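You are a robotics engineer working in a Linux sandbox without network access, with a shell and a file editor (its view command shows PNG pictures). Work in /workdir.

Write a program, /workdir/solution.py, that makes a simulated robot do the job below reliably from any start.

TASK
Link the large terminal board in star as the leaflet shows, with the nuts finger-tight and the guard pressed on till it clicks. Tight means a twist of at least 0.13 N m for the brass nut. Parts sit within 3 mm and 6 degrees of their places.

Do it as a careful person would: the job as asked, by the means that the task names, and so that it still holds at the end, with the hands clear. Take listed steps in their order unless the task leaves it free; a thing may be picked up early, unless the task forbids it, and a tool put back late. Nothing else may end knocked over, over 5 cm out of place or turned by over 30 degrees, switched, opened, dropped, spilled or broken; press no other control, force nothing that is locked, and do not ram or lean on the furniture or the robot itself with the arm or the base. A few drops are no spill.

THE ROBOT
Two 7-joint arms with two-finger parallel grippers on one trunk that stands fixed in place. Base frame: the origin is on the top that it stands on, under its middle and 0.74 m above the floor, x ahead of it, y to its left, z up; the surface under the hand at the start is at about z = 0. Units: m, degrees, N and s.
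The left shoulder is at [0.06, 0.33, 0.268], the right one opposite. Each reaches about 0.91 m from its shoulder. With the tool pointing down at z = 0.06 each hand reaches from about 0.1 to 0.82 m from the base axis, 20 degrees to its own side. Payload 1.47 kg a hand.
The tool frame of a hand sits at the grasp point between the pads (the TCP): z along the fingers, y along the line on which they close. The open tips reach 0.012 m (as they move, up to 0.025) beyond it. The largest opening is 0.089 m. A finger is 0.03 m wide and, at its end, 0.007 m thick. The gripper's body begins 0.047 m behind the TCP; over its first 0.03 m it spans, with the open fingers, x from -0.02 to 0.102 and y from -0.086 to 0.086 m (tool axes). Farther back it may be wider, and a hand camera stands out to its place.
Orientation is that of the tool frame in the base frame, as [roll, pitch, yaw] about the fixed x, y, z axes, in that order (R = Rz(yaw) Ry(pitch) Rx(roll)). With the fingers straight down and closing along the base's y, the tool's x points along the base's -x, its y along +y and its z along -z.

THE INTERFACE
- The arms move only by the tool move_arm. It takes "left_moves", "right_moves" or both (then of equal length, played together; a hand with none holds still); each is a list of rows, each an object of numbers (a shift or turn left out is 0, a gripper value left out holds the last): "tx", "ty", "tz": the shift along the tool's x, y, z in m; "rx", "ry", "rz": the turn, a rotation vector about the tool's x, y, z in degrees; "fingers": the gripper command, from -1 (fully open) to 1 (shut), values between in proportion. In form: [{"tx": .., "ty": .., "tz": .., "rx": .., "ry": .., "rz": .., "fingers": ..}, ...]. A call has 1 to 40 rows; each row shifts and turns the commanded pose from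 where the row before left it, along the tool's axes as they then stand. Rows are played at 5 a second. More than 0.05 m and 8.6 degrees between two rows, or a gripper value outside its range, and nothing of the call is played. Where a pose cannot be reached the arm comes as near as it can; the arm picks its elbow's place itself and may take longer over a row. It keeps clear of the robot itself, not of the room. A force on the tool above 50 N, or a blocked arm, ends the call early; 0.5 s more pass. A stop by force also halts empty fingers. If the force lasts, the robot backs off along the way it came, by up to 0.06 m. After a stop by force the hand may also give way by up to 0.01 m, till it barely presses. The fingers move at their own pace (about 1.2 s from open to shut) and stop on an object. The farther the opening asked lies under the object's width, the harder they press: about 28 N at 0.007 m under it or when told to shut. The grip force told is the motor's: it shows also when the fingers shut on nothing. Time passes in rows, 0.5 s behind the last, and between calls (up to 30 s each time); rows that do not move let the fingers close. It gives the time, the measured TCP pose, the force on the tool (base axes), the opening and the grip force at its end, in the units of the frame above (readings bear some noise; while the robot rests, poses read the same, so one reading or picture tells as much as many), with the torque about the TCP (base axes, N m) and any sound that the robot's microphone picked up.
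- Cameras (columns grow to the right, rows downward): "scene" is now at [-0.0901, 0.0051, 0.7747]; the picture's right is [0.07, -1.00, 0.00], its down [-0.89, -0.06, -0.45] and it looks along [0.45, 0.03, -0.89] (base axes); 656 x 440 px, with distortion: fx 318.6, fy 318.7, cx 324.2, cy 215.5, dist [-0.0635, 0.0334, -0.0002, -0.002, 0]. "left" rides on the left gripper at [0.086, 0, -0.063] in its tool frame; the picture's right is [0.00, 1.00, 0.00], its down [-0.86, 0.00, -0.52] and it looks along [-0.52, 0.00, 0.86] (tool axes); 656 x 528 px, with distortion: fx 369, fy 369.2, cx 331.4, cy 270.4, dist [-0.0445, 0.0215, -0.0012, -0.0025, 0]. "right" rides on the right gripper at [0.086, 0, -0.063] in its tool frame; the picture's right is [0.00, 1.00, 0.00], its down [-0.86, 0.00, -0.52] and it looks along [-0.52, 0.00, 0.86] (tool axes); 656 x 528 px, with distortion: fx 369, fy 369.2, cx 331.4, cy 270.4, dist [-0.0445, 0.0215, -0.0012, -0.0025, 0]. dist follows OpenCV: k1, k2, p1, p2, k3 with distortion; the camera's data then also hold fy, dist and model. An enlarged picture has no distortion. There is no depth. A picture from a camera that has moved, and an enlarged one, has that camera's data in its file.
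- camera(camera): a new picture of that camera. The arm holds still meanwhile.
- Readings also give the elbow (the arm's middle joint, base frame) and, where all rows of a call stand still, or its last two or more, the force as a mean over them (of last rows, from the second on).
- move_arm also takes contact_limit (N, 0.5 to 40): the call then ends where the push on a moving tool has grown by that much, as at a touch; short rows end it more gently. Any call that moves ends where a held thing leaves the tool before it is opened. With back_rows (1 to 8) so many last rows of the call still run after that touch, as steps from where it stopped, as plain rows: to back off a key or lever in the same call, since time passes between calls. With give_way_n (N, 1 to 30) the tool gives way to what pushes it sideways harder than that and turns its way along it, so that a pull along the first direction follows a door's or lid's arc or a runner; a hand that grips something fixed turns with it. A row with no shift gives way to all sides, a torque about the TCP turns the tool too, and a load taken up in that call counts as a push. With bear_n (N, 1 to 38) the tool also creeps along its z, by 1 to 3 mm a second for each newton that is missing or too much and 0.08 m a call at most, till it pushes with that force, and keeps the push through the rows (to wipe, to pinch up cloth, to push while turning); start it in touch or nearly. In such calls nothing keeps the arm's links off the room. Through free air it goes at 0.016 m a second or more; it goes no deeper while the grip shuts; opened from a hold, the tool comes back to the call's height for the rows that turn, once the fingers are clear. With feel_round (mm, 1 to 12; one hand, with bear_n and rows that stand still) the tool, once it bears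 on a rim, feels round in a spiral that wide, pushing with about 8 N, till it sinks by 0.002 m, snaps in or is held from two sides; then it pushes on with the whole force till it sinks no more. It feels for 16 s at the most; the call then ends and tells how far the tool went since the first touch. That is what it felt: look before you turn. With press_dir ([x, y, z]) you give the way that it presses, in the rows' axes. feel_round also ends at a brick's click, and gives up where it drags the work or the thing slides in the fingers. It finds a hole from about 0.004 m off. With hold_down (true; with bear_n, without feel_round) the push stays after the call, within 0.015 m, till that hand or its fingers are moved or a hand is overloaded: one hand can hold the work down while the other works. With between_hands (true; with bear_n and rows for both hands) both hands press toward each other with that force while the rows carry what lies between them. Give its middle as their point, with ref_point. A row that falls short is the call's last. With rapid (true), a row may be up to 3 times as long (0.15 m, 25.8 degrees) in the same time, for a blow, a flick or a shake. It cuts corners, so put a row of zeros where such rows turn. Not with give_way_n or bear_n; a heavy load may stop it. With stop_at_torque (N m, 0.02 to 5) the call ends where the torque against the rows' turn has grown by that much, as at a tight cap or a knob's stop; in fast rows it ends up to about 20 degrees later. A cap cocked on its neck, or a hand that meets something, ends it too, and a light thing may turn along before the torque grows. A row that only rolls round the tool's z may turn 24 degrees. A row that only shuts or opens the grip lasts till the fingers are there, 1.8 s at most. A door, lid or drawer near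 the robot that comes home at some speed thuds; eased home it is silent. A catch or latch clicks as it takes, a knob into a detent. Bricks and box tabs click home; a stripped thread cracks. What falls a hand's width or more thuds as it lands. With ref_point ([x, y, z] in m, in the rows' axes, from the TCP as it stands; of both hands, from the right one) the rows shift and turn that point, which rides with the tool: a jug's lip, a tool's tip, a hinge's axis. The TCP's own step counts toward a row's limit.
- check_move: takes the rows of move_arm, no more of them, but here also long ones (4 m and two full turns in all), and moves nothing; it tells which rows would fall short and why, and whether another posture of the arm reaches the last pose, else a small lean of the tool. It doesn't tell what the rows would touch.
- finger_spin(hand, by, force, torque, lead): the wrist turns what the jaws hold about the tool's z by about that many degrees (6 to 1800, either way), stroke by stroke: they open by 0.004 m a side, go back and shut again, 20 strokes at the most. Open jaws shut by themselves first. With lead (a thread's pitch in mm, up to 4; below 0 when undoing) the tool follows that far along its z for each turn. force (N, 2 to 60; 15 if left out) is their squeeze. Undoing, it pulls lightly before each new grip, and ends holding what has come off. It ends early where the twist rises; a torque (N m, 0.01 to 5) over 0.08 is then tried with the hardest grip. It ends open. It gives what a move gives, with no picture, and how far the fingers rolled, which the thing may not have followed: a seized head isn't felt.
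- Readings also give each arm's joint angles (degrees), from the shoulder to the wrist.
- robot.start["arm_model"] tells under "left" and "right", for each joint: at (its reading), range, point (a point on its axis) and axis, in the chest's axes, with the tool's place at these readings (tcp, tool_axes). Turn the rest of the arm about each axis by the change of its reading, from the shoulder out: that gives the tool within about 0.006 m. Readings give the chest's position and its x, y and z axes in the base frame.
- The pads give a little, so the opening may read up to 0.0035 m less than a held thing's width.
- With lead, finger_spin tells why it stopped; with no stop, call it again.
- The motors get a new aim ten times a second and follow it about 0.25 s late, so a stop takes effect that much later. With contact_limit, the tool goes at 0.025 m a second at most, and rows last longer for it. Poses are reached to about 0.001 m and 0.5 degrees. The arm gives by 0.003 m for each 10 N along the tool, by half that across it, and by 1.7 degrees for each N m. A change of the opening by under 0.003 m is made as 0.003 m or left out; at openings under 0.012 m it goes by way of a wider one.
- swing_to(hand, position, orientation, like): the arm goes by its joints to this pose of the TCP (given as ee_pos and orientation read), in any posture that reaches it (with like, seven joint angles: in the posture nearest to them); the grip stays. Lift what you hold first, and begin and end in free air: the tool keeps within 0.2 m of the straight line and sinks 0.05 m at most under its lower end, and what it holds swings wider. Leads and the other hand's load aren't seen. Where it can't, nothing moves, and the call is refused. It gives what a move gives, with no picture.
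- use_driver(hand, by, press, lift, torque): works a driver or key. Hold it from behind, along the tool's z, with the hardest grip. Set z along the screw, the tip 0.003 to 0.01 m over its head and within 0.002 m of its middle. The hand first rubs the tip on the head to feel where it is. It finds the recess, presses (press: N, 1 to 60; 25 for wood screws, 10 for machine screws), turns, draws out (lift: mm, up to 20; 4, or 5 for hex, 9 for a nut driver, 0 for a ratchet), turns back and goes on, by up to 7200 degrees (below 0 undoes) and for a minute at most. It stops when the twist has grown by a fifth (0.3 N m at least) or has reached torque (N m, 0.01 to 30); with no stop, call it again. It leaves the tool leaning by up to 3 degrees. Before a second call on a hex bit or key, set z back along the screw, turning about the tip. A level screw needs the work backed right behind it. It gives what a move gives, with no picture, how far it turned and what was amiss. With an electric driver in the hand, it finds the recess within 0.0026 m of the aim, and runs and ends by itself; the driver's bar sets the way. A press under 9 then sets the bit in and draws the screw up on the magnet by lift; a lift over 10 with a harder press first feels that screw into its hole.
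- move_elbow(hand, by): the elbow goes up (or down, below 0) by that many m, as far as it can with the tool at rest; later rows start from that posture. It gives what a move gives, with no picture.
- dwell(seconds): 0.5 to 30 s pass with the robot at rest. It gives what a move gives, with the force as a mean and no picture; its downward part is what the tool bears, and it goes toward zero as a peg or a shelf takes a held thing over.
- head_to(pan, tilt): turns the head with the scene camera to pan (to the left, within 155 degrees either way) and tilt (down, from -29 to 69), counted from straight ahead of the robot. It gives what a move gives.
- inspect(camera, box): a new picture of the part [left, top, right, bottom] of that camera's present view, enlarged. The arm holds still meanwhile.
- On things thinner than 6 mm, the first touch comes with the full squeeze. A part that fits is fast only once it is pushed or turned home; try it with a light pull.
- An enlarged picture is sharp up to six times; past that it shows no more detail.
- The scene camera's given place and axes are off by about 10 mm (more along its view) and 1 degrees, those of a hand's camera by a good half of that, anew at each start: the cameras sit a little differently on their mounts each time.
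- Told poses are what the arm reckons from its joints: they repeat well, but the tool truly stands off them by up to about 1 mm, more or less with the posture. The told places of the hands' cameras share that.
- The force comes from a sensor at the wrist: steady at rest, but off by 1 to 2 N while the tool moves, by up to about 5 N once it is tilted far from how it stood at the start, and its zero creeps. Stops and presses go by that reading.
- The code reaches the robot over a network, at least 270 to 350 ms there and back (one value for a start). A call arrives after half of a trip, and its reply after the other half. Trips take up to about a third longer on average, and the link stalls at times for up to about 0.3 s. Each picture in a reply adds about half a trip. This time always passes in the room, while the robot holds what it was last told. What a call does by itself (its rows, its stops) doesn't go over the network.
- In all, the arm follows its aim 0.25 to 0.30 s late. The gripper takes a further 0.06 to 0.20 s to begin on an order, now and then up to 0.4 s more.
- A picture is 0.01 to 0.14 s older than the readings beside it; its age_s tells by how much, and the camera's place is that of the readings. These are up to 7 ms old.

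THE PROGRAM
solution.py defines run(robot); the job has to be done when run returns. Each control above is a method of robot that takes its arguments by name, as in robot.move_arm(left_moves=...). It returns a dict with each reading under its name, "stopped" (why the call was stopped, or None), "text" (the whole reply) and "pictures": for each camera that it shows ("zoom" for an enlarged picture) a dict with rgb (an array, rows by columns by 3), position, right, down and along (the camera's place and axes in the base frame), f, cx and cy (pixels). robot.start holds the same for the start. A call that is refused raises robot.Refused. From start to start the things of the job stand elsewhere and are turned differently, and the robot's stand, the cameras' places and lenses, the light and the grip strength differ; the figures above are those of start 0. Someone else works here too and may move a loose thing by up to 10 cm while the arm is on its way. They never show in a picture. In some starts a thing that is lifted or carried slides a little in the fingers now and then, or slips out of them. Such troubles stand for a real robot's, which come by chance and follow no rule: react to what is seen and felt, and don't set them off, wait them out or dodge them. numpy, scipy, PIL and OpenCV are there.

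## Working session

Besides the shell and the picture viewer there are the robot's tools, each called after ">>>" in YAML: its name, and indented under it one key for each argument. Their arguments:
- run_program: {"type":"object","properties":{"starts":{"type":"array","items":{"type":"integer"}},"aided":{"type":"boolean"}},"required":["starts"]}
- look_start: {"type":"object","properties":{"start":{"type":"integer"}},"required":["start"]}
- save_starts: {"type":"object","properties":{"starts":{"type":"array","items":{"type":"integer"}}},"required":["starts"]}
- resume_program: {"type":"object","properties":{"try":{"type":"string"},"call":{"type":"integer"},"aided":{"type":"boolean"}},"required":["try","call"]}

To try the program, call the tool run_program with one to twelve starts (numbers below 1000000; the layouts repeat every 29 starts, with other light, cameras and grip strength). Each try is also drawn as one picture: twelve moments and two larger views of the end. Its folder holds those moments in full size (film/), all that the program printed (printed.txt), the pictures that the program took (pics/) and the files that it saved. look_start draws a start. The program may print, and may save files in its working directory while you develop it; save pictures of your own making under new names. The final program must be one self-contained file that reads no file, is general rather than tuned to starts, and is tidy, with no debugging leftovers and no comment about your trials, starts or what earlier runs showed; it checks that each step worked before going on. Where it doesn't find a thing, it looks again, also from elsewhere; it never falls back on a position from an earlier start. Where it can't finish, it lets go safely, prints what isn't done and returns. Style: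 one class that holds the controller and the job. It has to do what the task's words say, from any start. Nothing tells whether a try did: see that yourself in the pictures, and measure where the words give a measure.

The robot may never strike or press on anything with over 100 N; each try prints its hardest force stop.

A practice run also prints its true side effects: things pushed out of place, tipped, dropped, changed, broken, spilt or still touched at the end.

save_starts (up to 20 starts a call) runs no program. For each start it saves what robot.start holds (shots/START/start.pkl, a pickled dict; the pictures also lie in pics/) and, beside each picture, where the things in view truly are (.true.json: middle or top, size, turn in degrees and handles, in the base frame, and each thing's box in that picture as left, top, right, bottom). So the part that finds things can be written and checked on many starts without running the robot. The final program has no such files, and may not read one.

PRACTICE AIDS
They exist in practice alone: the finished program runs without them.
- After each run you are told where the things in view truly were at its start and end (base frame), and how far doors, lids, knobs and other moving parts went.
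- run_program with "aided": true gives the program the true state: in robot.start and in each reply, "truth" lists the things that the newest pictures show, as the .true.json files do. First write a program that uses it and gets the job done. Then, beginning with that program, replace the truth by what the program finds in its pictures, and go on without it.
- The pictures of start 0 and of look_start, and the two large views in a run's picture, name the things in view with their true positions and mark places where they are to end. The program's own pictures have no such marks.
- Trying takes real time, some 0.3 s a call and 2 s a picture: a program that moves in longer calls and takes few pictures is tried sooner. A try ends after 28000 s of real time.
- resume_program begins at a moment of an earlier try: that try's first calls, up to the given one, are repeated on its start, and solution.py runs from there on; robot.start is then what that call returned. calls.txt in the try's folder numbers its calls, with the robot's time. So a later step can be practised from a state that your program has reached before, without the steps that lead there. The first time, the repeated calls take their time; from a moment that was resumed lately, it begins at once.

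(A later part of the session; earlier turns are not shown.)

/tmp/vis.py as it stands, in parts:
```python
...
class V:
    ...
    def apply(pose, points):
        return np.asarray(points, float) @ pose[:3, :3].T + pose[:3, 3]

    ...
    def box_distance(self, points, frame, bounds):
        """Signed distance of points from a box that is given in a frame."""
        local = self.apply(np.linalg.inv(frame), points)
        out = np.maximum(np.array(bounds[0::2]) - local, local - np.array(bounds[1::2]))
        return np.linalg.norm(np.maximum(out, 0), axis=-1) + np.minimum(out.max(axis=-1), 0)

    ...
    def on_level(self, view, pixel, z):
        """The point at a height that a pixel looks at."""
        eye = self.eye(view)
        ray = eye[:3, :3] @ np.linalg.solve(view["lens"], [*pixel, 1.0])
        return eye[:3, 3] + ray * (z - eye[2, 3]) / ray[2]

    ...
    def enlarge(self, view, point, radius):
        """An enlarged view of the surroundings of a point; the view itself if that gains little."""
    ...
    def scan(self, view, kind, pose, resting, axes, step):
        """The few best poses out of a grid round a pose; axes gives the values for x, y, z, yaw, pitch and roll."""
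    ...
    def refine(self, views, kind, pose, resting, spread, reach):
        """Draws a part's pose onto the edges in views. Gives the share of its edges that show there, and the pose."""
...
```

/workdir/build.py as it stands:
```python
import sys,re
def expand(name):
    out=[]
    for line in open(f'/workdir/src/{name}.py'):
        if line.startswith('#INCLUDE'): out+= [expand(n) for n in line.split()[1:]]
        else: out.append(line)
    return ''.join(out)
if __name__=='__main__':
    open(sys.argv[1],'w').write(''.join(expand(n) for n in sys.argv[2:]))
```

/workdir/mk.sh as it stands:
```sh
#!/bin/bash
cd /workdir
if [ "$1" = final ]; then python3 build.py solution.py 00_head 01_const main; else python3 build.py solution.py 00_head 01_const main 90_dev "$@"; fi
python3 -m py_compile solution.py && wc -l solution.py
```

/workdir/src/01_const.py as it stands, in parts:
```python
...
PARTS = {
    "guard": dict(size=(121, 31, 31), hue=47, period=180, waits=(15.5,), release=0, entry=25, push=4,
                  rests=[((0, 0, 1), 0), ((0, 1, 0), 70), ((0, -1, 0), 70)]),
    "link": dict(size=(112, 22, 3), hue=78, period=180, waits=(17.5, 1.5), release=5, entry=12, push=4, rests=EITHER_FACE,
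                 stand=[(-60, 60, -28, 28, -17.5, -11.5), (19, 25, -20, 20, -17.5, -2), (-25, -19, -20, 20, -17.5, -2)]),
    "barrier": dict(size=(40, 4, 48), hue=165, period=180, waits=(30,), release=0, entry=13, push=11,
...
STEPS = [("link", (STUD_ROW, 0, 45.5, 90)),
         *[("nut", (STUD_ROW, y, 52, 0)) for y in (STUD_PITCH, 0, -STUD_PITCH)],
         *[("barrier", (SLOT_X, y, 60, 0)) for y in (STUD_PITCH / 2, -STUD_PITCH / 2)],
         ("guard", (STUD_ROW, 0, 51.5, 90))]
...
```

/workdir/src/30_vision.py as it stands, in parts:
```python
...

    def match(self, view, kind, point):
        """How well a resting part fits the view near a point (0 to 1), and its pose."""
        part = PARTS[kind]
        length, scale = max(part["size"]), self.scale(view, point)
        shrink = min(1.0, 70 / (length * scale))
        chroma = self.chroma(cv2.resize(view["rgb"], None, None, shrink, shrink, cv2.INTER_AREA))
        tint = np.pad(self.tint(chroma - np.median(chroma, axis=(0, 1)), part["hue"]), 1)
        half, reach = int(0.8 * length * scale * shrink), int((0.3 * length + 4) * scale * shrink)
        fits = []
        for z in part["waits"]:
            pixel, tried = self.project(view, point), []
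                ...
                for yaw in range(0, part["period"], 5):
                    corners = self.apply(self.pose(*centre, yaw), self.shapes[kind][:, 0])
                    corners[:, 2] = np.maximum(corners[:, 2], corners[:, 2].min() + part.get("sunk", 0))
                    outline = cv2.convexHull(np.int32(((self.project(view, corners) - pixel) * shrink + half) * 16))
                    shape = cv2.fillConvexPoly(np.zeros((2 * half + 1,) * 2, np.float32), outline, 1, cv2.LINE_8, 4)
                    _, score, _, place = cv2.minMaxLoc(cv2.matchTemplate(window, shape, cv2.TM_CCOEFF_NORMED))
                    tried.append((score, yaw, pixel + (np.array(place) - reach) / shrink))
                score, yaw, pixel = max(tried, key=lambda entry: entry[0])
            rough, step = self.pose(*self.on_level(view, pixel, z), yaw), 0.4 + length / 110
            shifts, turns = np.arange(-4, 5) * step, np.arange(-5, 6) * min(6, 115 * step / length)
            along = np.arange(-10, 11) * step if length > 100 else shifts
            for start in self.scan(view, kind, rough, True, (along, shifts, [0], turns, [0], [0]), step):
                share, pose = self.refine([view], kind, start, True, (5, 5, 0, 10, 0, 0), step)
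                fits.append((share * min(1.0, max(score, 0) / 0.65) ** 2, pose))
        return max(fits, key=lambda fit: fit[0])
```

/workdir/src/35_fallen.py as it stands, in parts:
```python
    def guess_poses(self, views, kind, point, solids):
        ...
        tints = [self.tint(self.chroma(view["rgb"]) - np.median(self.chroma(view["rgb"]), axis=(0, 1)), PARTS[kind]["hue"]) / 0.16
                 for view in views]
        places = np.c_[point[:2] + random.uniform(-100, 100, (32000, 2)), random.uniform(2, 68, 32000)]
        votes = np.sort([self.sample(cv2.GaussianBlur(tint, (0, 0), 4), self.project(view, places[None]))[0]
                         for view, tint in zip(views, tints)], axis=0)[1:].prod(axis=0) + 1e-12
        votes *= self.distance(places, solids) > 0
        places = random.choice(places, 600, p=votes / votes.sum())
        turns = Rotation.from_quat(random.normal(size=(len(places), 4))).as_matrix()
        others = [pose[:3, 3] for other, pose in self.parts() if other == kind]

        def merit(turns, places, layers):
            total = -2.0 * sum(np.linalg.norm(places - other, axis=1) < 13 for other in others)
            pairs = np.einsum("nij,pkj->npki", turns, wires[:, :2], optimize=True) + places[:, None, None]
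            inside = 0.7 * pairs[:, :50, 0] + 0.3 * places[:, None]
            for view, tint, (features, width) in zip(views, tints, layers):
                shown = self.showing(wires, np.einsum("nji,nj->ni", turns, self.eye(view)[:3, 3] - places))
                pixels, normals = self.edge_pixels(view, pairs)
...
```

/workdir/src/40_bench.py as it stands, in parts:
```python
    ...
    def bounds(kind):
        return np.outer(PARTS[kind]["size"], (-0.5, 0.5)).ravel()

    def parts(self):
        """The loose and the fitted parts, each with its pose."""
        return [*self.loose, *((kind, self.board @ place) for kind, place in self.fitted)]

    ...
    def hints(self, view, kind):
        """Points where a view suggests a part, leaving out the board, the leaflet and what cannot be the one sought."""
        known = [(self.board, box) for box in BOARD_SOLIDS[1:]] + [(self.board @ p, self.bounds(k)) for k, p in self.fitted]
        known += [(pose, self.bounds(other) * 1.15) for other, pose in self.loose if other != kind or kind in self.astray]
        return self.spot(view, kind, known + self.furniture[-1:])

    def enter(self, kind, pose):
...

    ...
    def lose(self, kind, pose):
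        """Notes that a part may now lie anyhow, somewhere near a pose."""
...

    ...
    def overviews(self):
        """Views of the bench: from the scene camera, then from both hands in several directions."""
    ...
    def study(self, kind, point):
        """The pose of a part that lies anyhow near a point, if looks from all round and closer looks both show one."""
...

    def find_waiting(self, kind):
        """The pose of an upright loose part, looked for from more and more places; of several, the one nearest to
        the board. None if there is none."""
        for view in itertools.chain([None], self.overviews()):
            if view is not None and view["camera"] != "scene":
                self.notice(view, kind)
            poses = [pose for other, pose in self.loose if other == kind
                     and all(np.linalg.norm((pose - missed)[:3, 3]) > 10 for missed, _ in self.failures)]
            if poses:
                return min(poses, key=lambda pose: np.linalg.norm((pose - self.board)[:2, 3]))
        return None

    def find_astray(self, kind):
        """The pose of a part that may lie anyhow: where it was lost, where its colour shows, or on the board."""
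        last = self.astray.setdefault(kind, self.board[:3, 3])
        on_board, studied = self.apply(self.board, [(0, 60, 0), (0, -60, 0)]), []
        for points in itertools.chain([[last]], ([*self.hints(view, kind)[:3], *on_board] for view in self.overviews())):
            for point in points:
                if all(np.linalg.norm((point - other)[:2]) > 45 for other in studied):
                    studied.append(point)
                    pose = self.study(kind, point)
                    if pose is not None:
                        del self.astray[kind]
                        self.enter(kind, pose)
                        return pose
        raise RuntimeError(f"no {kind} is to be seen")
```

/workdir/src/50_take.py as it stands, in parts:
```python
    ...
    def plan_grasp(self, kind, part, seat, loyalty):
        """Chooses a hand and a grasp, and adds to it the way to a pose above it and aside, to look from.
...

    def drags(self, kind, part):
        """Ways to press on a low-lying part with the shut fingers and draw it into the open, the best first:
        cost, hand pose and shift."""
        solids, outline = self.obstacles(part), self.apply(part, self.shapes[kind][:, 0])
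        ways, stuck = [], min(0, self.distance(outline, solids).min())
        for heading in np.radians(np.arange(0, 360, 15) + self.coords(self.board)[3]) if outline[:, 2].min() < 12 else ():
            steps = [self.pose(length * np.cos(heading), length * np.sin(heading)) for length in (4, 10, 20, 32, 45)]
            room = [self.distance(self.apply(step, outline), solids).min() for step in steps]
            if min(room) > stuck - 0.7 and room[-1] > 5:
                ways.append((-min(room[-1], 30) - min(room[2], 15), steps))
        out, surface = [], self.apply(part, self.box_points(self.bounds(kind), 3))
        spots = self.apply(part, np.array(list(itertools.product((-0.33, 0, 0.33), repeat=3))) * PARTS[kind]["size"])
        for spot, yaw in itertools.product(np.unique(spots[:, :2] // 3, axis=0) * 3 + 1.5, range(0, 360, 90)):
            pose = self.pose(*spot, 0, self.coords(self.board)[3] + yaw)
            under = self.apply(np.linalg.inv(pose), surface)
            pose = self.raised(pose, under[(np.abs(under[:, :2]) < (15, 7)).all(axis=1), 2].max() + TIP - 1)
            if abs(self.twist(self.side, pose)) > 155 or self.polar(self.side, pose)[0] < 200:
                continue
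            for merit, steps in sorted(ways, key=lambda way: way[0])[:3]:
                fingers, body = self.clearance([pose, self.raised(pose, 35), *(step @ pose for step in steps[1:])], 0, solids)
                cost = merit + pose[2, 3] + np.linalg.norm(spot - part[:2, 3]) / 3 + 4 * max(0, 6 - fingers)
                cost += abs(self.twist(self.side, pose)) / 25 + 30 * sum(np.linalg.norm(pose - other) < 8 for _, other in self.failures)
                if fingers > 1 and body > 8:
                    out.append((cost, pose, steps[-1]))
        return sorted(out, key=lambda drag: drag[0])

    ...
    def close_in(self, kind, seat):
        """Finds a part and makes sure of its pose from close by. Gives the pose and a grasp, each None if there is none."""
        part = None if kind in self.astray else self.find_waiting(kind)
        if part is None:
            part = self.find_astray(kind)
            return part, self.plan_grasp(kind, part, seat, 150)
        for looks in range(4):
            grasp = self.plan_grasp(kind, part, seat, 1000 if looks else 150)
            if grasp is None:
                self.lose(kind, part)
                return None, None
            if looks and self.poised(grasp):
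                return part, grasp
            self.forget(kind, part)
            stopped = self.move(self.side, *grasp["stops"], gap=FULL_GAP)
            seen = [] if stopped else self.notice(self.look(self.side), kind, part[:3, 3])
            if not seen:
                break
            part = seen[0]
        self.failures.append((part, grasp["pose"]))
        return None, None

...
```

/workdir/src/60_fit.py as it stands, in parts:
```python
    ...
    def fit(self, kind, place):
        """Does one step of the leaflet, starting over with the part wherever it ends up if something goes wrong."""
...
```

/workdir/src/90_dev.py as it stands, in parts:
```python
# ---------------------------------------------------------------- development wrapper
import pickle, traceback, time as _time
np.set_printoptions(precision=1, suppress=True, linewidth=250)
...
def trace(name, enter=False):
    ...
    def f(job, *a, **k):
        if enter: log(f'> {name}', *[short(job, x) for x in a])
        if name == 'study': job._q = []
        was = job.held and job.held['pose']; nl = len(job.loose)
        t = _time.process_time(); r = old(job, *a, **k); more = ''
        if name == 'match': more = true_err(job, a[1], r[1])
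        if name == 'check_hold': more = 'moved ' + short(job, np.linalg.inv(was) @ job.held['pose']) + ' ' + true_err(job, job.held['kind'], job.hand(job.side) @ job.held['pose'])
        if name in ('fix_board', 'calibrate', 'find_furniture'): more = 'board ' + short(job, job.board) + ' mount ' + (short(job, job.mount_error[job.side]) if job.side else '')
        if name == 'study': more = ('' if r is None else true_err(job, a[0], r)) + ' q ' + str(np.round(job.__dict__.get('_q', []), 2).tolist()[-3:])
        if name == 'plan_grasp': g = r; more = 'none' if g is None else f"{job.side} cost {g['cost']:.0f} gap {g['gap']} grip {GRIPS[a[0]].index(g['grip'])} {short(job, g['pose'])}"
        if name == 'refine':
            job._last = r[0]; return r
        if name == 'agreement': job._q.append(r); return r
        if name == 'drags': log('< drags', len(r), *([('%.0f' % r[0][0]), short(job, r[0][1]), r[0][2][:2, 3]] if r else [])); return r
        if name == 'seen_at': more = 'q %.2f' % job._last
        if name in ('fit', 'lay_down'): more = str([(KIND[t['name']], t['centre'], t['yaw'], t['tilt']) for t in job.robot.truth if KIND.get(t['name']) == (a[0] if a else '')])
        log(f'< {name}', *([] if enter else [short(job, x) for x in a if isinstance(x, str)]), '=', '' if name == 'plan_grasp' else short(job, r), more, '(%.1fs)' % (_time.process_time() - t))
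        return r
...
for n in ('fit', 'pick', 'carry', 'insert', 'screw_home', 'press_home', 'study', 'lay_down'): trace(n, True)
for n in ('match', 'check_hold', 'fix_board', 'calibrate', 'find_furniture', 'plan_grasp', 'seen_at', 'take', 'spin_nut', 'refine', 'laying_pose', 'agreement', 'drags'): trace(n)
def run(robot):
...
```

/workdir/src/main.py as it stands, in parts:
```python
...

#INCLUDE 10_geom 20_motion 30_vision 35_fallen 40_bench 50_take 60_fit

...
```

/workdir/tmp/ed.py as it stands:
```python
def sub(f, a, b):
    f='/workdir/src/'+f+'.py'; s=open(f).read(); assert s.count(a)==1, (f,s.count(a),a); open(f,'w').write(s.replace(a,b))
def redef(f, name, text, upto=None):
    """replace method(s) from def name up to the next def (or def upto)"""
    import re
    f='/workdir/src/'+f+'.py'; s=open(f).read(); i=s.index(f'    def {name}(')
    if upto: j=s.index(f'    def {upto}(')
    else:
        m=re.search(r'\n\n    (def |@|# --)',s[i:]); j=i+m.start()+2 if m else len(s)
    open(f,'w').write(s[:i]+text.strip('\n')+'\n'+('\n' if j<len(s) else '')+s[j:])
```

```bash
cd /workdir && cat > tmp/e1.py <<'EOF'
exec(open('/workdir/tmp/ed.py').read())
sub('30_vision','''            rough, step = self.pose(*self.on_level(view, pixel, z), yaw), 0.4 + length / 110
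            shifts, turns = np.arange(-4, 5) * step, np.arange(-5, 6) * min(6, 115 * step / length)
            along = np.arange(-10, 11) * step if length > 100 else shifts
            for start in self.scan(view, kind, rough, True, (along, shifts, [0], turns, [0], [0]), step):
                share, pose = self.refine([view], kind, start, True, (5, 5, 0, 10, 0, 0), step)
                fits.append((share * min(1.0, max(score, 0) / 0.65) ** 2, pose))
        return max(fits, key=lambda fit: fit[0])
''','''            share, pose = self.settle(view, kind, self.pose(*self.on_level(view, pixel, z), yaw))
            fits.append((share * min(1.0, max(score, 0) / 0.65) ** 2, pose))
        return max(fits, key=lambda fit: fit[0])
''')
sub('30_vision','''    def match(self, view, kind, point):
        """How well a resting part fits the view near a point (0 to 1), and its pose."""
''','''    def settle(self, view, kind, rough):
        """Fits an upright part to a view's edges near a rough pose. Gives the share of its edges that show, and its pose."""
        length = max(PARTS[kind]["size"])
        step = 0.4 + length / 110
        shifts, turns = np.arange(-4, 5) * step, np.arange(-5, 6) * min(6, 115 * step / length)
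        along = np.arange(-10, 11) * step if length > 100 else shifts
        starts = self.scan(view, kind, rough, True, (along, shifts, [0], turns, [0], [0]), step)
        return max((self.refine([view], kind, start, True, (5, 5, 0, 10, 0, 0), step) for start in starts), key=lambda fit: fit[0])

    def match(self, view, kind, point):
        """How well an upright part's colour and edges fit the view near a point (0 to 1), and its pose."""
''')
redef('40_bench','notice','''
    def wanted(self, kind):
        """How many parts of a kind are still to be fitted."""
        return sum(other == kind for other, _ in STEPS[len(self.fitted):])

    def waiting(self, kind):
        return [pose for other, pose in self.loose if other == kind]

    def notice(self, view, kind, prior=None):
        """Enters the upright parts of a kind that a view shows, and gives their poses. With a prior pose it takes only
        the nearest part, which there may also be known by its edges alone, as glare can hide its colour."""
        wanted, size = self.wanted(kind), PARTS[kind]["size"]
        points, found = self.hints(view, kind)[:wanted + 3], []
        if prior is not None:
            points, wanted = [prior[:3, 3]] + sorted(points, key=lambda point: np.linalg.norm(point - prior[:3, 3])), 1
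        for point in points:
            if len(found) < wanted and all(self.box_distance(point, pose, self.bounds(kind)) > 6 for pose in found):
                close = self.enlarge(view, point, 0.9 * max(size) + 4)
                quality, pose = self.match(close, kind, point)
                if prior is not None and point is points[0]:
                    share, settled = self.settle(close, kind, prior)
                    quality, pose = max((quality, pose), (0.7 * share, settled), key=lambda fit: fit[0])
                if quality > 0.45:
                    found.append(pose)
                    self.enter(kind, pose)
                    if "stand" in PARTS[kind] and pose[2, 3] > size[2] / 2 + 3:
                        self.stands = [s for s in self.stands if np.linalg.norm((s[1] - pose)[:3, 3]) > 28] + [(kind, pose)]
        return found
''')
redef('40_bench','find_waiting','''
    def find_waiting(self, kind):
        """The pose of an upright loose part, looked for from more and more places; of several, the one nearest to
        the board. None if there is none."""
        for view in itertools.chain([None], self.overviews()):
            if view is not None and view["camera"] != "scene":
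                self.notice(view, kind)
            if self.waiting(kind):
                return min(self.waiting(kind), key=lambda pose: np.linalg.norm((pose - self.board)[:2, 3]))
        return None
''')
redef('40_bench','find_astray','''
    def find_astray(self, kind):
        """The pose of a part that may lie anyhow: where it was lost, where its colour shows, or on the board.
        None if there is no such part, but others of its kind are waiting."""
        last = self.astray.setdefault(kind, self.board[:3, 3])
        on_board, studied, pose = self.apply(self.board, [(0, 60, 0), (0, -60, 0)]), [], None
        hinted = (point for view in self.overviews() for point in [*self.hints(view, kind)[:3], *on_board])
        for point in itertools.chain([last], hinted):
            if all(np.linalg.norm((point - other)[:2]) > 45 for other in studied):
                studied.append(point)
                pose = self.study(kind, point)
                if pose is not None or len(self.waiting(kind)) >= self.wanted(kind):
                    break
        del self.astray[kind]
        if pose is not None:
            self.enter(kind, pose)
        elif not self.waiting(kind):
            raise RuntimeError(f"no {kind} is to be seen")
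        return pose
''')
sub('50_take','''            part = self.find_astray(kind)
            return part, self.plan_grasp(kind, part, seat, 150)
''','''            part = self.find_astray(kind)
            return part, None if part is None else self.plan_grasp(kind, part, seat, 150)
''')
sub('50_take','''kind, part[:3, 3])
            if not seen:
                break
            part = seen[0]
        self.failures.append((part, grasp["pose"]))
''','''kind, part)
            if not seen:
                break
            part = seen[0]
        if any(np.linalg.norm((part - missed)[:3, 3]) < 10 for missed, _ in self.failures):
            self.lose(kind, part)
        self.failures.append((part, grasp["pose"]))
''')
sub('35_fallen','''        others = [pose[:3, 3] for other, pose in self.parts() if other == kind]''','''        others = [pose[:3, 3] for other, pose in self.parts() if other == kind]''')
sub('90_dev',"if name == 'match': more","if name in ('match', 'settle'): more")
sub('90_dev',"""        if name == 'refine':""","""        if name == 'settle' and sys._getframe(1).f_code.co_name == 'match': return r
        if name == 'refine':""")
sub('90_dev',"import pickle,","import sys, pickle,")
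sub('90_dev',"for n in ('match', ","for n in ('match', 'settle', ")
EOF
python3 tmp/e1.py && ./mk.sh && ls runs/018_start37/pics | head -30 && grep -n "#15[0-9]" runs/018_start37/log.txt | head -12
```

```text
1455 solution.py
095_scene.json
095_scene.png
101_left.json
101_left.png
105_left.json
105_left.png
108_left.json
108_left.png
111_left.json
111_left.png
122_right.json
122_right.png
125_right.json
125_right.png
128_right.json
128_right.png
132_right.json
132_right.png
136_scene.json
136_scene.png
137_zoom.json
137_zoom.png
138_zoom.json
138_zoom.png
139_zoom.json
139_zoom.png
140_zoom.json
140_zoom.png
141_zoom.json
141_zoom.png
170:  #150 t441 move_arm l [14]  [389.5   9.4 149.8 178.2   0.   -0.2] F [-0.2  0.4 -0.6] g88.8 
171:  #151 camera {'camera': 'left'}
172:  #153 t446 move_arm l [14]  [360.   40.7 150.2 -91.7  -0.1   0.1] F [-0.2  0.3 -0.6] g88.8 
173:  #154 camera {'camera': 'left'}
176:  #155 t462 move_arm l [26]  [ 129.2  602.3  360.3 -103.9    0.1    0.2] F [ 0.   0.4 -0.4] g88.8 
177:  #156 t468 swing_to l []  [ 158.6  727.7  360.  -104.    -0.1    0. ] F [ 0.2  0.5 -0.5] g88.8 
178:  #157 t472 swing_to r []  [ 127.4 -601.6  359.4  104.    -0.2    0. ] F [ 0.   0.4 -0.7] g88.8 
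179:  #158 t477 move_arm r [19]  [ 313.9 -212.1  359.5 -155.2    0.     0.2] F [ 0.   0.4 -0.7] g88.8 
```

>>> run_program:
  starts: [116,118,122,125,129,143,144,117,120,121,123,124]
  aided: true

```text
start 116: the program ran to its end; ended at 1034 s after 312 calls; force stops 0; side effects: none; picture: runs/019_start116/film.png
truly, at the start (base frame, m): star link middle [0.34, 0.21, 0.018], turned 0.0 degrees; phase barrier middle [0.295, -0.202, 0.03], turned -90.0 degrees; phase barrier middle [0.295, -0.258, 0.03], turned -90.0 degrees; brass nut middle [0.169, 0.073, 0.005], turned -92.0 degrees; brass nut middle [0.417, 0.145, 0.005], turned 162.0 degrees; brass nut middle [0.293, 0.428, 0.005], turned 112.0 degrees; finger guard middle [0.42, -0.245, 0.016], turned 51.0 degrees; leaflet middle [0.633, -0.106, 0.133], turned -97.0 degrees
truly, at the end (base frame, m): star link middle [0.382, 0.0, 0.046], turned -90.0 degrees; phase barrier middle [0.335, 0.023, 0.06], turned -90.0 degrees; phase barrier middle [0.335, -0.022, 0.06], turned -90.0 degrees; brass nut middle [0.382, 0.0, 0.052], turned -74.0 degrees; brass nut middle [0.382, 0.045, 0.052], turned -39.0 degrees; brass nut middle [0.382, -0.045, 0.052], turned 43.0 degrees; finger guard middle [0.382, 0.0, 0.052], turned 90.0 degrees
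The board is linked in star.
t 1034.0 calls 312 astray []

start 118: the program ran to its end; ended at 967 s after 265 calls; force stops 0; side effects: none; picture: runs/019_start118/film.png
truly, at the start (base frame, m): star link middle [0.24, 0.11, 0.018], turned 0.0 degrees; phase barrier middle [0.195, -0.302, 0.03], turned -90.0 degrees; phase barrier middle [0.195, -0.358, 0.03], turned -90.0 degrees; brass nut middle [0.062, -0.057, 0.005], turned 81.0 degrees; brass nut middle [0.174, 0.051, 0.005], turned 59.0 degrees; brass nut middle [0.429, -0.019, 0.005], turned 13.0 degrees; finger guard middle [0.376, -0.329, 0.016], turned -10.0 degrees; leaflet middle [0.567, -0.147, 0.133], turned -88.0 degrees
truly, at the end (base frame, m): star link middle [0.282, -0.099, 0.046], turned -90.0 degrees; phase barrier middle [0.235, -0.078, 0.06], turned -91.0 degrees; phase barrier middle [0.235, -0.123, 0.06], turned -90.0 degrees; brass nut middle [0.283, -0.145, 0.052], turned 47.0 degrees; brass nut middle [0.283, -0.055, 0.052], turned -76.0 degrees; brass nut middle [0.283, -0.1, 0.052], turned 45.0 degrees; finger guard middle [0.282, -0.1, 0.052], turned 90.0 degrees
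The board is linked in star.
t 966.6 calls 265 astray []

start 122: the program ran to its end; ended at 934 s after 246 calls; force stops 0; side effects: none; picture: runs/019_start122/film.png
truly, at the start (base frame, m): star link middle [0.24, 0.11, 0.018], turned 0.0 degrees; phase barrier middle [0.195, -0.302, 0.03], turned -90.0 degrees; phase barrier middle [0.195, -0.358, 0.03], turned -90.0 degrees; brass nut middle [0.188, 0.05, 0.005], turned -31.0 degrees; brass nut middle [0.42, -0.011, 0.005], turned -6.0 degrees; brass nut middle [0.082, 0.058, 0.005], turned 110.0 degrees; finger guard middle [0.425, -0.249, 0.016], turned 56.0 degrees; leaflet middle [0.601, -0.041, 0.133], turned -94.0 degrees
truly, at the end (base frame, m): star link middle [0.283, -0.099, 0.046], turned -90.0 degrees; phase barrier middle [0.235, -0.078, 0.06], turned -90.0 degrees; phase barrier middle [0.235, -0.122, 0.06], turned -89.0 degrees; brass nut middle [0.282, -0.055, 0.052], turned 167.0 degrees; brass nut middle [0.282, -0.1, 0.052], turned 48.0 degrees; brass nut middle [0.282, -0.145, 0.052], turned -43.0 degrees; finger guard middle [0.282, -0.1, 0.052], turned -90.0 degrees
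The board is linked in star.
t 933.4 calls 246 astray []

start 125: the program ran to its end; ended at 971 s after 296 calls; force stops 0; side effects: none; picture: runs/019_start125/film.png
truly, at the start (base frame, m): star link middle [0.19, 0.21, 0.018], turned 0.0 degrees; phase barrier middle [0.145, -0.202, 0.03], turned -90.0 degrees; phase barrier middle [0.145, -0.258, 0.03], turned -90.0 degrees; brass nut middle [0.294, 0.277, 0.005], turned -85.0 degrees; brass nut middle [0.322, 0.164, 0.005], turned 100.0 degrees; brass nut middle [0.204, 0.318, 0.005], turned 70.0 degrees; finger guard middle [0.039, -0.151, 0.016], turned -152.0 degrees; leaflet middle [0.508, 0.113, 0.133], turned -89.0 degrees
truly, at the end (base frame, m): star link middle [0.233, -0.001, 0.046], turned -90.0 degrees; phase barrier middle [0.185, 0.022, 0.06], turned -90.0 degrees; phase barrier middle [0.185, -0.022, 0.06], turned -90.0 degrees; brass nut middle [0.232, 0.0, 0.052], turned 107.0 degrees; brass nut middle [0.232, 0.045, 0.052], turned 45.0 degrees; brass nut middle [0.232, -0.045, 0.052], turned -17.0 degrees; finger guard middle [0.232, 0.0, 0.052], turned -90.0 degrees
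The board is linked in star.
t 971.2 calls 296 astray []

start 129: the program ran to its end; ended at 1132 s after 352 calls; force stops 0; side effects: none; picture: runs/019_start129/film.png
truly, at the start (base frame, m): star link middle [0.19, 0.26, 0.018], turned 0.0 degrees; phase barrier middle [0.145, -0.152, 0.03], turned -90.0 degrees; phase barrier middle [0.145, -0.208, 0.03], turned -90.0 degrees; brass nut middle [0.24, 0.184, 0.005], turned 65.0 degrees; brass nut middle [0.149, 0.184, 0.005], turned 62.0 degrees; finger guard middle [0.362, -0.178, 0.016], turned 0.0 degrees; leaflet middle [0.443, 0.096, 0.133], turned -99.0 degrees
truly, at the end (base frame, m): star link middle [0.232, 0.05, 0.046], turned -90.0 degrees; phase barrier middle [0.185, 0.073, 0.06], turned -90.0 degrees; phase barrier middle [0.185, 0.027, 0.06], turned -90.0 degrees; brass nut middle [0.232, 0.005, 0.052], turned 163.0 degrees; brass nut middle [0.232, 0.095, 0.052], turned -73.0 degrees; brass nut middle [0.232, 0.05, 0.052], turned 45.0 degrees; finger guard middle [0.232, 0.05, 0.052], turned -90.0 degrees
The board is linked in star.
t 1131.7 calls 352 astray []

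start 143: the program ran to its end; ended at 1011 s after 299 calls; force stops 0; side effects: none; picture: runs/019_start143/film.png
truly, at the start (base frame, m): star link middle [0.29, 0.16, 0.018], turned 0.0 degrees; phase barrier middle [0.245, -0.252, 0.03], turned -90.0 degrees; phase barrier middle [0.245, -0.308, 0.03], turned -90.0 degrees; brass nut middle [0.43, 0.124, 0.005], turned 21.0 degrees; brass nut middle [0.217, 0.258, 0.005], turned -9.0 degrees; finger guard middle [0.296, -0.195, 0.016], turned -177.0 degrees; leaflet middle [0.629, 0.036, 0.133], turned -104.0 degrees
truly, at the end (base frame, m): star link middle [0.332, -0.05, 0.046], turned -90.0 degrees; phase barrier middle [0.285, -0.028, 0.06], turned -90.0 degrees; phase barrier middle [0.285, -0.072, 0.06], turned 90.0 degrees; brass nut middle [0.332, -0.005, 0.052], turned -13.0 degrees; brass nut middle [0.332, -0.05, 0.052], turned -73.0 degrees; brass nut middle [0.332, -0.095, 0.052], turned -155.0 degrees; finger guard middle [0.332, -0.05, 0.052], turned -90.0 degrees
The board is linked in star.
t 1011.2 calls 299 astray []

start 144: the program ran to its end; ended at 923 s after 257 calls; force stops 0; side effects: none; picture: runs/019_start144/film.png
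truly, at the start (base frame, m): star link middle [0.19, 0.21, 0.018], turned 0.0 degrees; phase barrier middle [0.145, -0.202, 0.03], turned -90.0 degrees; phase barrier middle [0.145, -0.258, 0.03], turned -90.0 degrees; brass nut middle [0.269, 0.141, 0.005], turned -132.0 degrees; brass nut middle [0.195, 0.143, 0.005], turned 90.0 degrees; brass nut middle [0.232, 0.264, 0.005], turned -104.0 degrees; finger guard middle [0.297, -0.279, 0.016], turned -154.0 degrees; leaflet middle [0.547, 0.081, 0.133], turned -86.0 degrees
truly, at the end (base frame, m): star link middle [0.233, 0.0, 0.046], turned -90.0 degrees; phase barrier middle [0.185, 0.022, 0.06], turned -90.0 degrees; phase barrier middle [0.185, -0.022, 0.06], turned -90.0 degrees; brass nut middle [0.232, 0.0, 0.052], turned 48.0 degrees; brass nut middle [0.232, 0.045, 0.052], turned -75.0 degrees; brass nut middle [0.232, -0.045, 0.052], turned -136.0 degrees; finger guard middle [0.232, 0.0, 0.052], turned -90.0 degrees
The board is linked in star.
t 923.1 calls 257 astray []

start 117: the program ran to its end; ended at 1042 s after 319 calls; force stops 0; side effects: none; picture: runs/019_start117/film.png
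truly, at the start (base frame, m): star link middle [0.34, 0.21, 0.018], turned 0.0 degrees; phase barrier middle [0.295, -0.202, 0.03], turned -90.0 degrees; phase barrier middle [0.295, -0.258, 0.03], turned -90.0 degrees; brass nut middle [0.328, 0.378, 0.005], turned -171.0 degrees; brass nut middle [0.154, 0.057, 0.005], turned 142.0 degrees; brass nut middle [0.489, 0.15, 0.005], turned -111.0 degrees; finger guard middle [0.219, -0.117, 0.016], turned -82.0 degrees; leaflet middle [0.686, -0.025, 0.133], turned -100.0 degrees
truly, at the end (base frame, m): star link middle [0.382, -0.001, 0.046], turned -90.0 degrees; phase barrier middle [0.335, 0.023, 0.06], turned -89.0 degrees; phase barrier middle [0.335, -0.022, 0.06], turned -90.0 degrees; brass nut middle [0.382, -0.045, 0.052], turned 104.0 degrees; brass nut middle [0.382, 0.0, 0.052], turned 90.0 degrees; brass nut middle [0.382, 0.045, 0.052], turned -137.0 degrees; finger guard middle [0.382, 0.0, 0.052], turned -90.0 degrees
The board is linked in star.
t 1041.9 calls 319 astray []

start 120: the program ran to its end; ended at 939 s after 245 calls; force stops 0; side effects: none; picture: runs/019_start120/film.png
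truly, at the start (base frame, m): star link middle [0.34, 0.11, 0.018], turned 0.0 degrees; phase barrier middle [0.295, -0.302, 0.03], turned -90.0 degrees; phase barrier middle [0.295, -0.358, 0.03], turned -90.0 degrees; brass nut middle [0.371, 0.182, 0.005], turned 174.0 degrees; brass nut middle [0.241, -0.031, 0.005], turned -27.0 degrees; brass nut middle [0.489, -0.022, 0.005], turned -68.0 degrees; finger guard middle [0.393, -0.305, 0.016], turned 55.0 degrees; leaflet middle [0.667, -0.051, 0.133], turned -92.0 degrees
truly, at the end (base frame, m): star link middle [0.382, -0.101, 0.046], turned -90.0 degrees; phase barrier middle [0.335, -0.078, 0.06], turned -90.0 degrees; phase barrier middle [0.335, -0.122, 0.06], turned -90.0 degrees; brass nut middle [0.382, -0.145, 0.052], turned 69.0 degrees; brass nut middle [0.382, -0.055, 0.052], turned 105.0 degrees; brass nut middle [0.382, -0.1, 0.052], turned -75.0 degrees; finger guard middle [0.382, -0.1, 0.052], turned 90.0 degrees
The board is linked in star.
t 938.4 calls 245 astray []

start 121: the program ran to its end; ended at 919 s after 241 calls; force stops 0; side effects: none; picture: runs/019_start121/film.png
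truly, at the start (base frame, m): star link middle [0.34, 0.21, 0.018], turned 0.0 degrees; phase barrier middle [0.295, -0.202, 0.03], turned -90.0 degrees; phase barrier middle [0.295, -0.258, 0.03], turned -90.0 degrees; brass nut middle [0.228, 0.2, 0.005], turned 95.0 degrees; brass nut middle [0.278, 0.306, 0.005], turned -11.0 degrees; brass nut middle [0.185, 0.109, 0.005], turned 152.0 degrees; finger guard middle [0.133, -0.112, 0.016], turned 174.0 degrees; leaflet middle [0.675, -0.022, 0.133], turned -107.0 degrees
truly, at the end (base frame, m): star link middle [0.383, 0.0, 0.046], turned -90.0 degrees; phase barrier middle [0.335, 0.022, 0.06], turned -90.0 degrees; phase barrier middle [0.335, -0.023, 0.06], turned -90.0 degrees; brass nut middle [0.382, 0.0, 0.052], turned 103.0 degrees; brass nut middle [0.382, -0.045, 0.052], turned -77.0 degrees; brass nut middle [0.382, 0.045, 0.052], turned 163.0 degrees; finger guard middle [0.382, 0.0, 0.052], turned -89.0 degrees
The board is linked in star.
t 918.7 calls 241 astray []

start 123: the program ran to its end; ended at 1135 s after 337 calls; force stops 0; side effects: none; picture: runs/019_start123/film.png
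truly, at the start (base frame, m): star link middle [0.34, 0.16, 0.018], turned 0.0 degrees; phase barrier middle [0.295, -0.252, 0.03], turned -90.0 degrees; phase barrier middle [0.295, -0.308, 0.03], turned -90.0 degrees; brass nut middle [0.365, 0.326, 0.005], turned -147.0 degrees; brass nut middle [0.412, 0.383, 0.005], turned 9.0 degrees; brass nut middle [0.332, 0.103, 0.005], turned -103.0 degrees; finger guard middle [0.322, -0.386, 0.016], turned 153.0 degrees; leaflet middle [0.621, 0.065, 0.133], turned -79.0 degrees
truly, at the end (base frame, m): star link middle [0.382, -0.049, 0.046], turned -90.0 degrees; phase barrier middle [0.335, -0.027, 0.06], turned -90.0 degrees; phase barrier middle [0.335, -0.072, 0.06], turned -90.0 degrees; brass nut middle [0.382, -0.05, 0.052], turned 103.0 degrees; brass nut middle [0.382, -0.095, 0.052], turned -75.0 degrees; brass nut middle [0.382, -0.005, 0.052], turned 104.0 degrees; finger guard middle [0.382, -0.05, 0.052], turned -90.0 degrees
The board is linked in star.
t 1134.6 calls 337 astray []

start 124: the program ran to its end; ended at 1063 s after 335 calls; force stops 0; side effects: none; picture: runs/019_start124/film.png
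truly, at the start (base frame, m): star link middle [0.34, 0.162, 0.018], turned 1.0 degrees; phase barrier middle [0.295, -0.252, 0.03], turned -90.0 degrees; phase barrier middle [0.295, -0.308, 0.03], turned -90.0 degrees; brass nut middle [0.233, 0.039, 0.005], turned 88.0 degrees; brass nut middle [0.344, 0.287, 0.005], turned -90.0 degrees; brass nut middle [0.202, -0.038, 0.005], turned 117.0 degrees; finger guard middle [0.176, -0.279, 0.016], turned -175.0 degrees; leaflet middle [0.699, -0.029, 0.133], turned -90.0 degrees
truly, at the end (base frame, m): star link middle [0.382, -0.049, 0.046], turned -90.0 degrees; phase barrier middle [0.335, -0.028, 0.06], turned -90.0 degrees; phase barrier middle [0.335, -0.072, 0.06], turned -90.0 degrees; brass nut middle [0.382, -0.005, 0.052], turned 164.0 degrees; brass nut middle [0.383, -0.095, 0.052], turned 164.0 degrees; brass nut middle [0.382, -0.05, 0.052], turned 102.0 degrees; finger guard middle [0.382, -0.05, 0.052], turned -90.0 degrees
The board is linked in star.
t 1062.8 calls 335 astray []
```

```bash
cd /workdir && cp solution.py sol_019_dev.py && for r in runs/019_*; do echo "== $r"; grep -E "^< (take|study|insert|carry|screw_home|press_home|seen_at|spin_nut|settle)" $r/log.txt | sed -E 's/\([0-9.]+s\)//; s/ +/ /g' | awk '{printf "%s | ", $0} END {print ""}' | sed -E 's/< (take [a-z]+ = True|insert = True|screw_home = True|press_home = True) \| //g; s/< carry = \[[^]]*\] \| //g; s/< settle [a-z]+ = \[([0-9.]+), [^|]*\|/s\1/g; s/< seen_at ([a-z]+) = \[ ?[-0-9.]+ [-0-9.]+ ([-0-9.]+)[^]]*\] q ([0-9.]+)/\1 z\2 q\3/g; s/< spin_nut = //g' | cut -c1-900; done
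```

```text
== runs/019_start116
s0.83 < take link = True  | < carry = [22.5 0. 50.5 90. 0. 0. ]  | < insert = True  | link z1.6 q0.68  | s0.90 < take nut = True  | < carry = [ 22.5 45. 61. 120. 0. 0. ]  | < insert = True  | [2185.00, True]  | nut z-0.6 q0.94  | < screw_home = True  | s0.92 < take nut = True  | < carry = [ 22.5 0. 61. 120. 0. 0. ]  | < insert = True  | [2162.00, True]  | nut z-0.5 q0.70  | < screw_home = True  | s0.92 < take nut = False  | < study = [315.6 481.6 5.2 -3.8 0.2 -0.1] err [-0.4 0.6 0.2] yaw 0.2 tilt 0 q [0.73, 0.94]  | < take nut = True  | < carry = [ 22.5 -45. 61. 120. 0. 0. ]  | < insert = True  | [2162.00, True]  | nut z-0.7 q0.86  | < screw_home = True  | s0.96 < take barrier = True  | < carry = [-25. 22.5 60. 180. 0. 0. ]  | < insert = True  | < press_home = True  | barrier z1.6 q0.79  | s0.98 < take barrier = True  | < carry = None  | < study = [ 295.4 -256.7 30.3 -179.7 0.2 -1.4] err
== runs/019_start117
s0.85 < take link = True  | < carry = None  | < study = [340.5 209.8 17.6 -11.8 0. 0.2] err [-0.5 -0.2 -0.4] yaw 0.2 tilt 0 q [0.84, 0.91]  | < take link = True  | < carry = [22.5 0. 50.5 90. 0. 0. ]  | < insert = True  | link z1.6 q0.68  | s0.89 < take nut = False  | < study = [502.4 52.8 5.5 -56.6 0.1 -0.2] err [-0.6 -0.2 0.5] yaw -4.6 tilt 0 q [0.69, 0.94]  | < take nut = True  | < carry = [ 22.5 45. 61. 120. 0. 0. ]  | < insert = True  | [2163.00, True]  | nut z-0.5 q0.96  | < screw_home = True  | s0.91 s0.88 < take nut = True  | < carry = [ 22.5 0. 61. 120. 0. 0. ]  | < insert = True  | [2163.00, True]  | nut z-0.7 q0.89  | < screw_home = True  | s0.89 < take nut = True  | < carry = [ 22.5 -45. 61. 120. 0. 0. ]  | < insert = True  | [2136.00, True]  | nut z-0.9 q0.94  | < screw_home = True  | s0.99 < take barrier = True  | < carry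 = [-25. 22.5 60. 180. 0. 0. ]  | < insert = True  | 
== runs/019_start118
s0.82 < take link = True  | < carry = [22.5 0. 50.5 90. 0. 0. ]  | < insert = True  | link z2. q0.59  | s0.94 < take nut = True  | < carry = [ 22.5 45. 61. 120. 0. 0. ]  | < insert = True  | [2133.00, True]  | nut z-0.7 q0.92  | < screw_home = True  | s0.92 < take nut = True  | < carry = [ 22.5 0. 61. 120. 0. 0. ]  | < insert = True  | [2133.00, True]  | nut z-0.7 q0.92  | < screw_home = True  | s0.90 < take nut = True  | < carry = [ 22.5 -45. 61. 120. 0. 0. ]  | < insert = True  | [2161.00, True]  | nut z-0.9 q0.79  | < screw_home = True  | s0.93 < take barrier = True  | < carry = [-25. 22.5 60. 180. 0. 0. ]  | < insert = True  | < press_home = True  | barrier z0.4 q0.91  | s0.94 < take barrier = True  | < carry = [-25. -22.5 60. 180. 0. 0. ]  | < insert = True  | < press_home = True  | barrier z0.6 q0.89  | s0.63 < take guard = True  | < carry = [ 22.5 0. 51.5 -90. 0. 0. ]  | < insert 
== runs/019_start120
s0.69 < take link = True  | < carry = [22.5 0. 50.5 90. 0. 0. ]  | < insert = True  | link z3.1 q0.62  | s0.93 s0.91 < take nut = True  | < carry = [ 22.5 45. 61. 120. 0. 0. ]  | < insert = True  | [2163.00, True]  | nut z-0.9 q0.76  | < screw_home = True  | s0.86 < take nut = True  | < carry = [ 22.5 0. 61. 120. 0. 0. ]  | < insert = True  | [2163.00, True]  | nut z-1. q0.68  | < screw_home = True  | s0.90 < take nut = True  | < carry = [ 22.5 -45. 61. 120. 0. 0. ]  | < insert = True  | [2186.00, True]  | nut z-1.1 q0.89  | < screw_home = True  | s0.89 < take barrier = True  | < carry = [-25. 22.5 60. 180. 0. 0. ]  | < insert = True  | < press_home = True  | barrier z0.5 q0.84  | s0.88 < take barrier = True  | < carry = [-25. -22.5 60. 180. 0. 0. ]  | < insert = True  | < press_home = True  |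 barrier z0.9 q0.87  | s0.66 < take guard = True  | < carry = [ 22.5 0. 51.5 -90. 0. 0. ]  | < i
== runs/019_start121
s0.81 < take link = True  | < carry = [22.5 0. 50.5 90. 0. 0. ]  | < insert = True  | link z2.3 q0.53  | s0.89 < take nut = True  | < carry = [ 22.5 45. 61. 120. 0. 0. ]  | < insert = True  | [2162.00, True]  | nut z-0.7 q0.93  | < screw_home = True  | s0.90 < take nut = True  | < carry = [ 22.5 0. 61. 120. 0. 0. ]  | < insert = True  | [2163.00, True]  | nut z-0.8 q0.83  | < screw_home = True  | s0.89 < take nut = True  | < carry = [ 22.5 -45. 61. 120. 0. 0. ]  | < insert = True  | [2163.00, True]  | nut z-0.6 q0.83  | < screw_home = True  | s0.96 < take barrier = True  | < carry = [-25. 22.5 60. 180. 0. 0. ]  | < insert = True  | < press_home = True  | barrier z1.4 q0.67  | s0.96 < take barrier = True  | < carry = [-25. -22.5 60. 180. 0. 0. ]  | < insert = True  | < press_home = True  | barrier z1.4 q0.70  | s0.84 < take guard = True  | < carry = [ 22.5 0. 51.5 -90. 0. 0. ]  | < insert
== runs/019_start122
s0.82 < take link = True  | < carry = [22.5 0. 50.5 90. 0. 0. ]  | < insert = True  | link z2.1 q0.56  | s0.90 < take nut = True  | < carry = [ 22.5 45. 61. 120. 0. 0. ]  | < insert = True  | [2162.00, True]  | nut z-1.2 q0.80  | < screw_home = True  | s0.92 < take nut = True  | < carry = [ 22.5 0. 61. 120. 0. 0. ]  | < insert = True  | [2162.00, True]  | nut z-0.8 q0.85  | < screw_home = True  | s0.91 < take nut = True  | < carry = [ 22.5 -45. 61. 120. 0. 0. ]  | < insert = True  | [2184.00, True]  | nut z-0.7 q0.86  | < screw_home = True  | s0.93 < take barrier = True  | < carry = [-25. 22.5 60. 180. 0. 0. ]  | < insert = True  | < press_home = True  | barrier z0.2 q0.88  | s0.95 < take barrier = True  | < carry = [-25. -22.5 60. 180. 0. 0. ]  | < insert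 = True  | < press_home = True  | barrier z0.7 q0.89  | s0.76 < take guard = True  | < carry = [ 22.5 0. 51.5 -90. 0. 0. ]  | < insert
== runs/019_start123
s0.76 < take link = True  | < carry = [22.5 0. 50.5 90. 0. 0. ]  | < insert = True  | link z2.1 q0.57  | s0.88 < take nut = True  | < carry = [ 22.5 45. 61. 120. 0. 0. ]  | < insert = True  | [2162.00, True]  | nut z-1.3 q0.75  | < screw_home = True  | s0.91 < take nut = True  | < carry = [ 22.5 0. 61. 120. 0. 0. ]  | < insert = True  | [2162.00, True]  | nut z-0.6 q0.76  | < screw_home = True  | s0.93 s0.88 < take nut = True  | < carry = [ 22.5 -45. 61. 120. 0. 0. ]  | < insert = True  | [2161.00, True]  | nut z-0.8 q0.77  | < screw_home = True  | s0.93 < take barrier = True  | < carry = [-25. 22.5 60. 180. 0. 0. ]  | < insert = True  | < press_home = True  | barrier z0.4 q0.83  | s0.98 < take barrier = True  | < carry = [-25. -22.5 60. 180. 0. 0. ]  | < insert = True  | < press_home = True  | barrier z0.3 q0.87  | s0.68 < take guard = False  | < study = [ 266.2 -375.1 15.3 154.9 -0.1 0
== runs/019_start124
s0.85 < take link = True  | < carry = None  | < study = [403.5 73.5 25.3 56. 24.8 -15.4] err [-0.5 -0.5 0.3] yaw -0.0 tilt 29 q [0.76, 0.86]  | < take link = True  | < carry = [22.5 0. 50.5 90. 0. 0. ]  | < insert = True  | link z0.5 q0.51  | s0.90 < take nut = True  | < carry = [ 22.5 45. 61. 120. 0. 0. ]  | < insert = True  | [2162.00, True]  | nut z-1.3 q0.78  | < screw_home = True  | s0.89 < take nut = True  | < carry = [ 22.5 0. 61. 120. 0. 0. ]  | < insert = True  | [2162.00, True]  | nut z-0.6 q0.92  | < screw_home = True  | s0.89 < take nut = True  | < carry = [ 22.5 -45. 61. 120. 0. 0. ]  | < insert = True  | [2171.00, True]  | nut z-0.5 q0.93  | < screw_home = True  | s0.96 < take barrier = True  | < carry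 = [-25. 22.5 60. 180. 0. 0. ]  | < insert = True  | < press_home = True  | barrier z1.3 q0.68  | s0.98 < take barrier = True  | < carry = [-25. -22.5 60. 180. 0. 0. ]  | < in
== runs/019_start125
s0.79 < take link = True  | < carry = [22.5 0. 50.5 90. 0. 0. ]  | < insert = True  | link z1.2 q0.66  | s0.87 < take nut = True  | < carry = [ 22.5 45. 61. 120. 0. 0. ]  | < insert = True  | [2161.00, True]  | nut z-0.9 q0.78  | < screw_home = True  | s0.95 < take nut = False  | < study = [246.1 325.2 5.6 -12.8 0.3 -0.4] err [ 0.1 -0.8 0.6] yaw -0.8 tilt 0 q [0.68, 0.94]  | < take nut = True  | < carry = [ 22.5 0. 61. 120. 0. 0. ]  | < insert = True  | [2161.00, True]  | nut z-0.6 q0.97  | < screw_home = True  | s0.88 < take nut = True  | < carry = [ 22.5 -45. 61. 120. 0. 0. ]  | < insert = True  | [2131.00, True]  | nut z-0.4 q0.97  | < screw_home = True  | s0.99 < take barrier = True  | < carry = [-25. 22.5 60. 180. 0. 0. ]  | < insert = True  | < press_home = True  | barrier z1.3 q0.86  | s0.90 < take barrier = True  | < carry = [-25. -22.5 60. 180. 0. 0. ]  | < insert = True  | < pr
== runs/019_start129
s0.81 < take link = True  | < carry = [22.5 0. 50.5 90. 0. 0. ]  | < insert = True  | link z0.1 q0.63  | s0.87 < take nut = True  | < study = [325.8 419.9 4.9 140.1 0. -0.2] err [-1.2 -1.1 -0.1] yaw 0.1 tilt 0 q [0.68, 0.92]  | < take nut = True  | < carry = [ 22.5 45. 61. 120. 0. 0. ]  | < insert = True  | [2122.00, True]  | nut z-0.3 q0.77  | < screw_home = True  | s0.88 < take nut = True  | < study = [ 336.1 -287.6 5.6 -110.2 0. 0.6] err [0.1 0.4 0.6] yaw -0.2 tilt 0 q [0.66, 0.91]  | < take nut = True  | < carry = [ 22.5 0. 61. -120. 0. 0. ]  | < insert = True  | [2162.00, True]  | nut z-0.6 q0.85  | < screw_home = True  | s0.89 < take nut = True  | < carry = [ 22.5 -45.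 61. 120. 0. 0. ]  | < insert = True  | [2156.00, True]  | nut z-1.3 q0.75  | < screw_home = True  | s0.92 < take barrier = True  | < carry = [-25. 22.5 60. 180. 0. 0. ]  | < insert = True  | < press_home = True  | ba
== runs/019_start143
s0.84 < take link = True  | < carry = [22.5 0. 50.5 90. 0. 0. ]  | < insert = True  | link z1.9 q0.69  | s0.86 < take nut = True  | < carry = [ 22.5 45. 61. 120. 0. 0. ]  | < insert = True  | [2170.00, True]  | nut z-1.1 q0.82  | < screw_home = True  | s0.90 < take nut = True  | < carry = [ 22.5 0. 61. 120. 0. 0. ]  | < insert = True  | [2123.00, True]  | nut z-0.7 q0.95  | < screw_home = True  | s0.87 < take nut = True  | < carry = [ 22.5 -45. 61. 120. 0. 0. ]  | < insert = True  | [2173.00, True]  | nut z-0.5 q0.91  | < screw_home = True  | s0.95 < take barrier = True  | < carry = [-25. 22.5 60. 180. 0. 0. ]  | < insert = True  | < press_home = True  | barrier z0.5 q0.88  | s0.95 < take barrier = False  | < study = [ 244.7 -309.4 30.5 179.1 -0.3 -0.4] err [-1.3 -0.4 0.5] yaw -0.9 tilt 0 q [0.66, 0.78]  | < take barrier = True  | < carry = [-25. -22.5 60. 180. 0. 0. ]  | < insert = True
== runs/019_start144
s0.88 < take link = True  | < carry = [22.5 0. 50.5 90. 0. 0. ]  | < insert = True  | link z1.7 q0.61  | s0.92 < take nut = True  | < carry = [ 22.5 45. 61. 120. 0. 0. ]  | < insert = True  | [2157.00, True]  | nut z-1. q0.83  | < screw_home = True  | s0.91 < take nut = True  | < carry = [ 22.5 0. 61. 120. 0. 0. ]  | < insert = True  | [2157.00, True]  | nut z-1.1 q0.81  | < screw_home = True  | s0.86 < take nut = True  | < carry = [ 22.5 -45. 61. 120. 0. 0. ]  | < insert = True  | [2133.00, True]  | nut z-0.7 q0.93  | < screw_home = True  | s0.94 < take barrier = True  | < carry = [-25. 22.5 60. 180. 0. 0. ]  | < insert = True  | <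 press_home = True  | barrier z1.7 q0.81  | s0.88 < take barrier = True  | < carry = [-25. -22.5 60. 180. 0. 0. ]  | < insert = True  | < press_home = True  | barrier z1.3 q0.80  | s0.67 < take guard = True  | < carry = [ 22.5 0. 51.5 -90. 0. 0. ]  | < insert 
```

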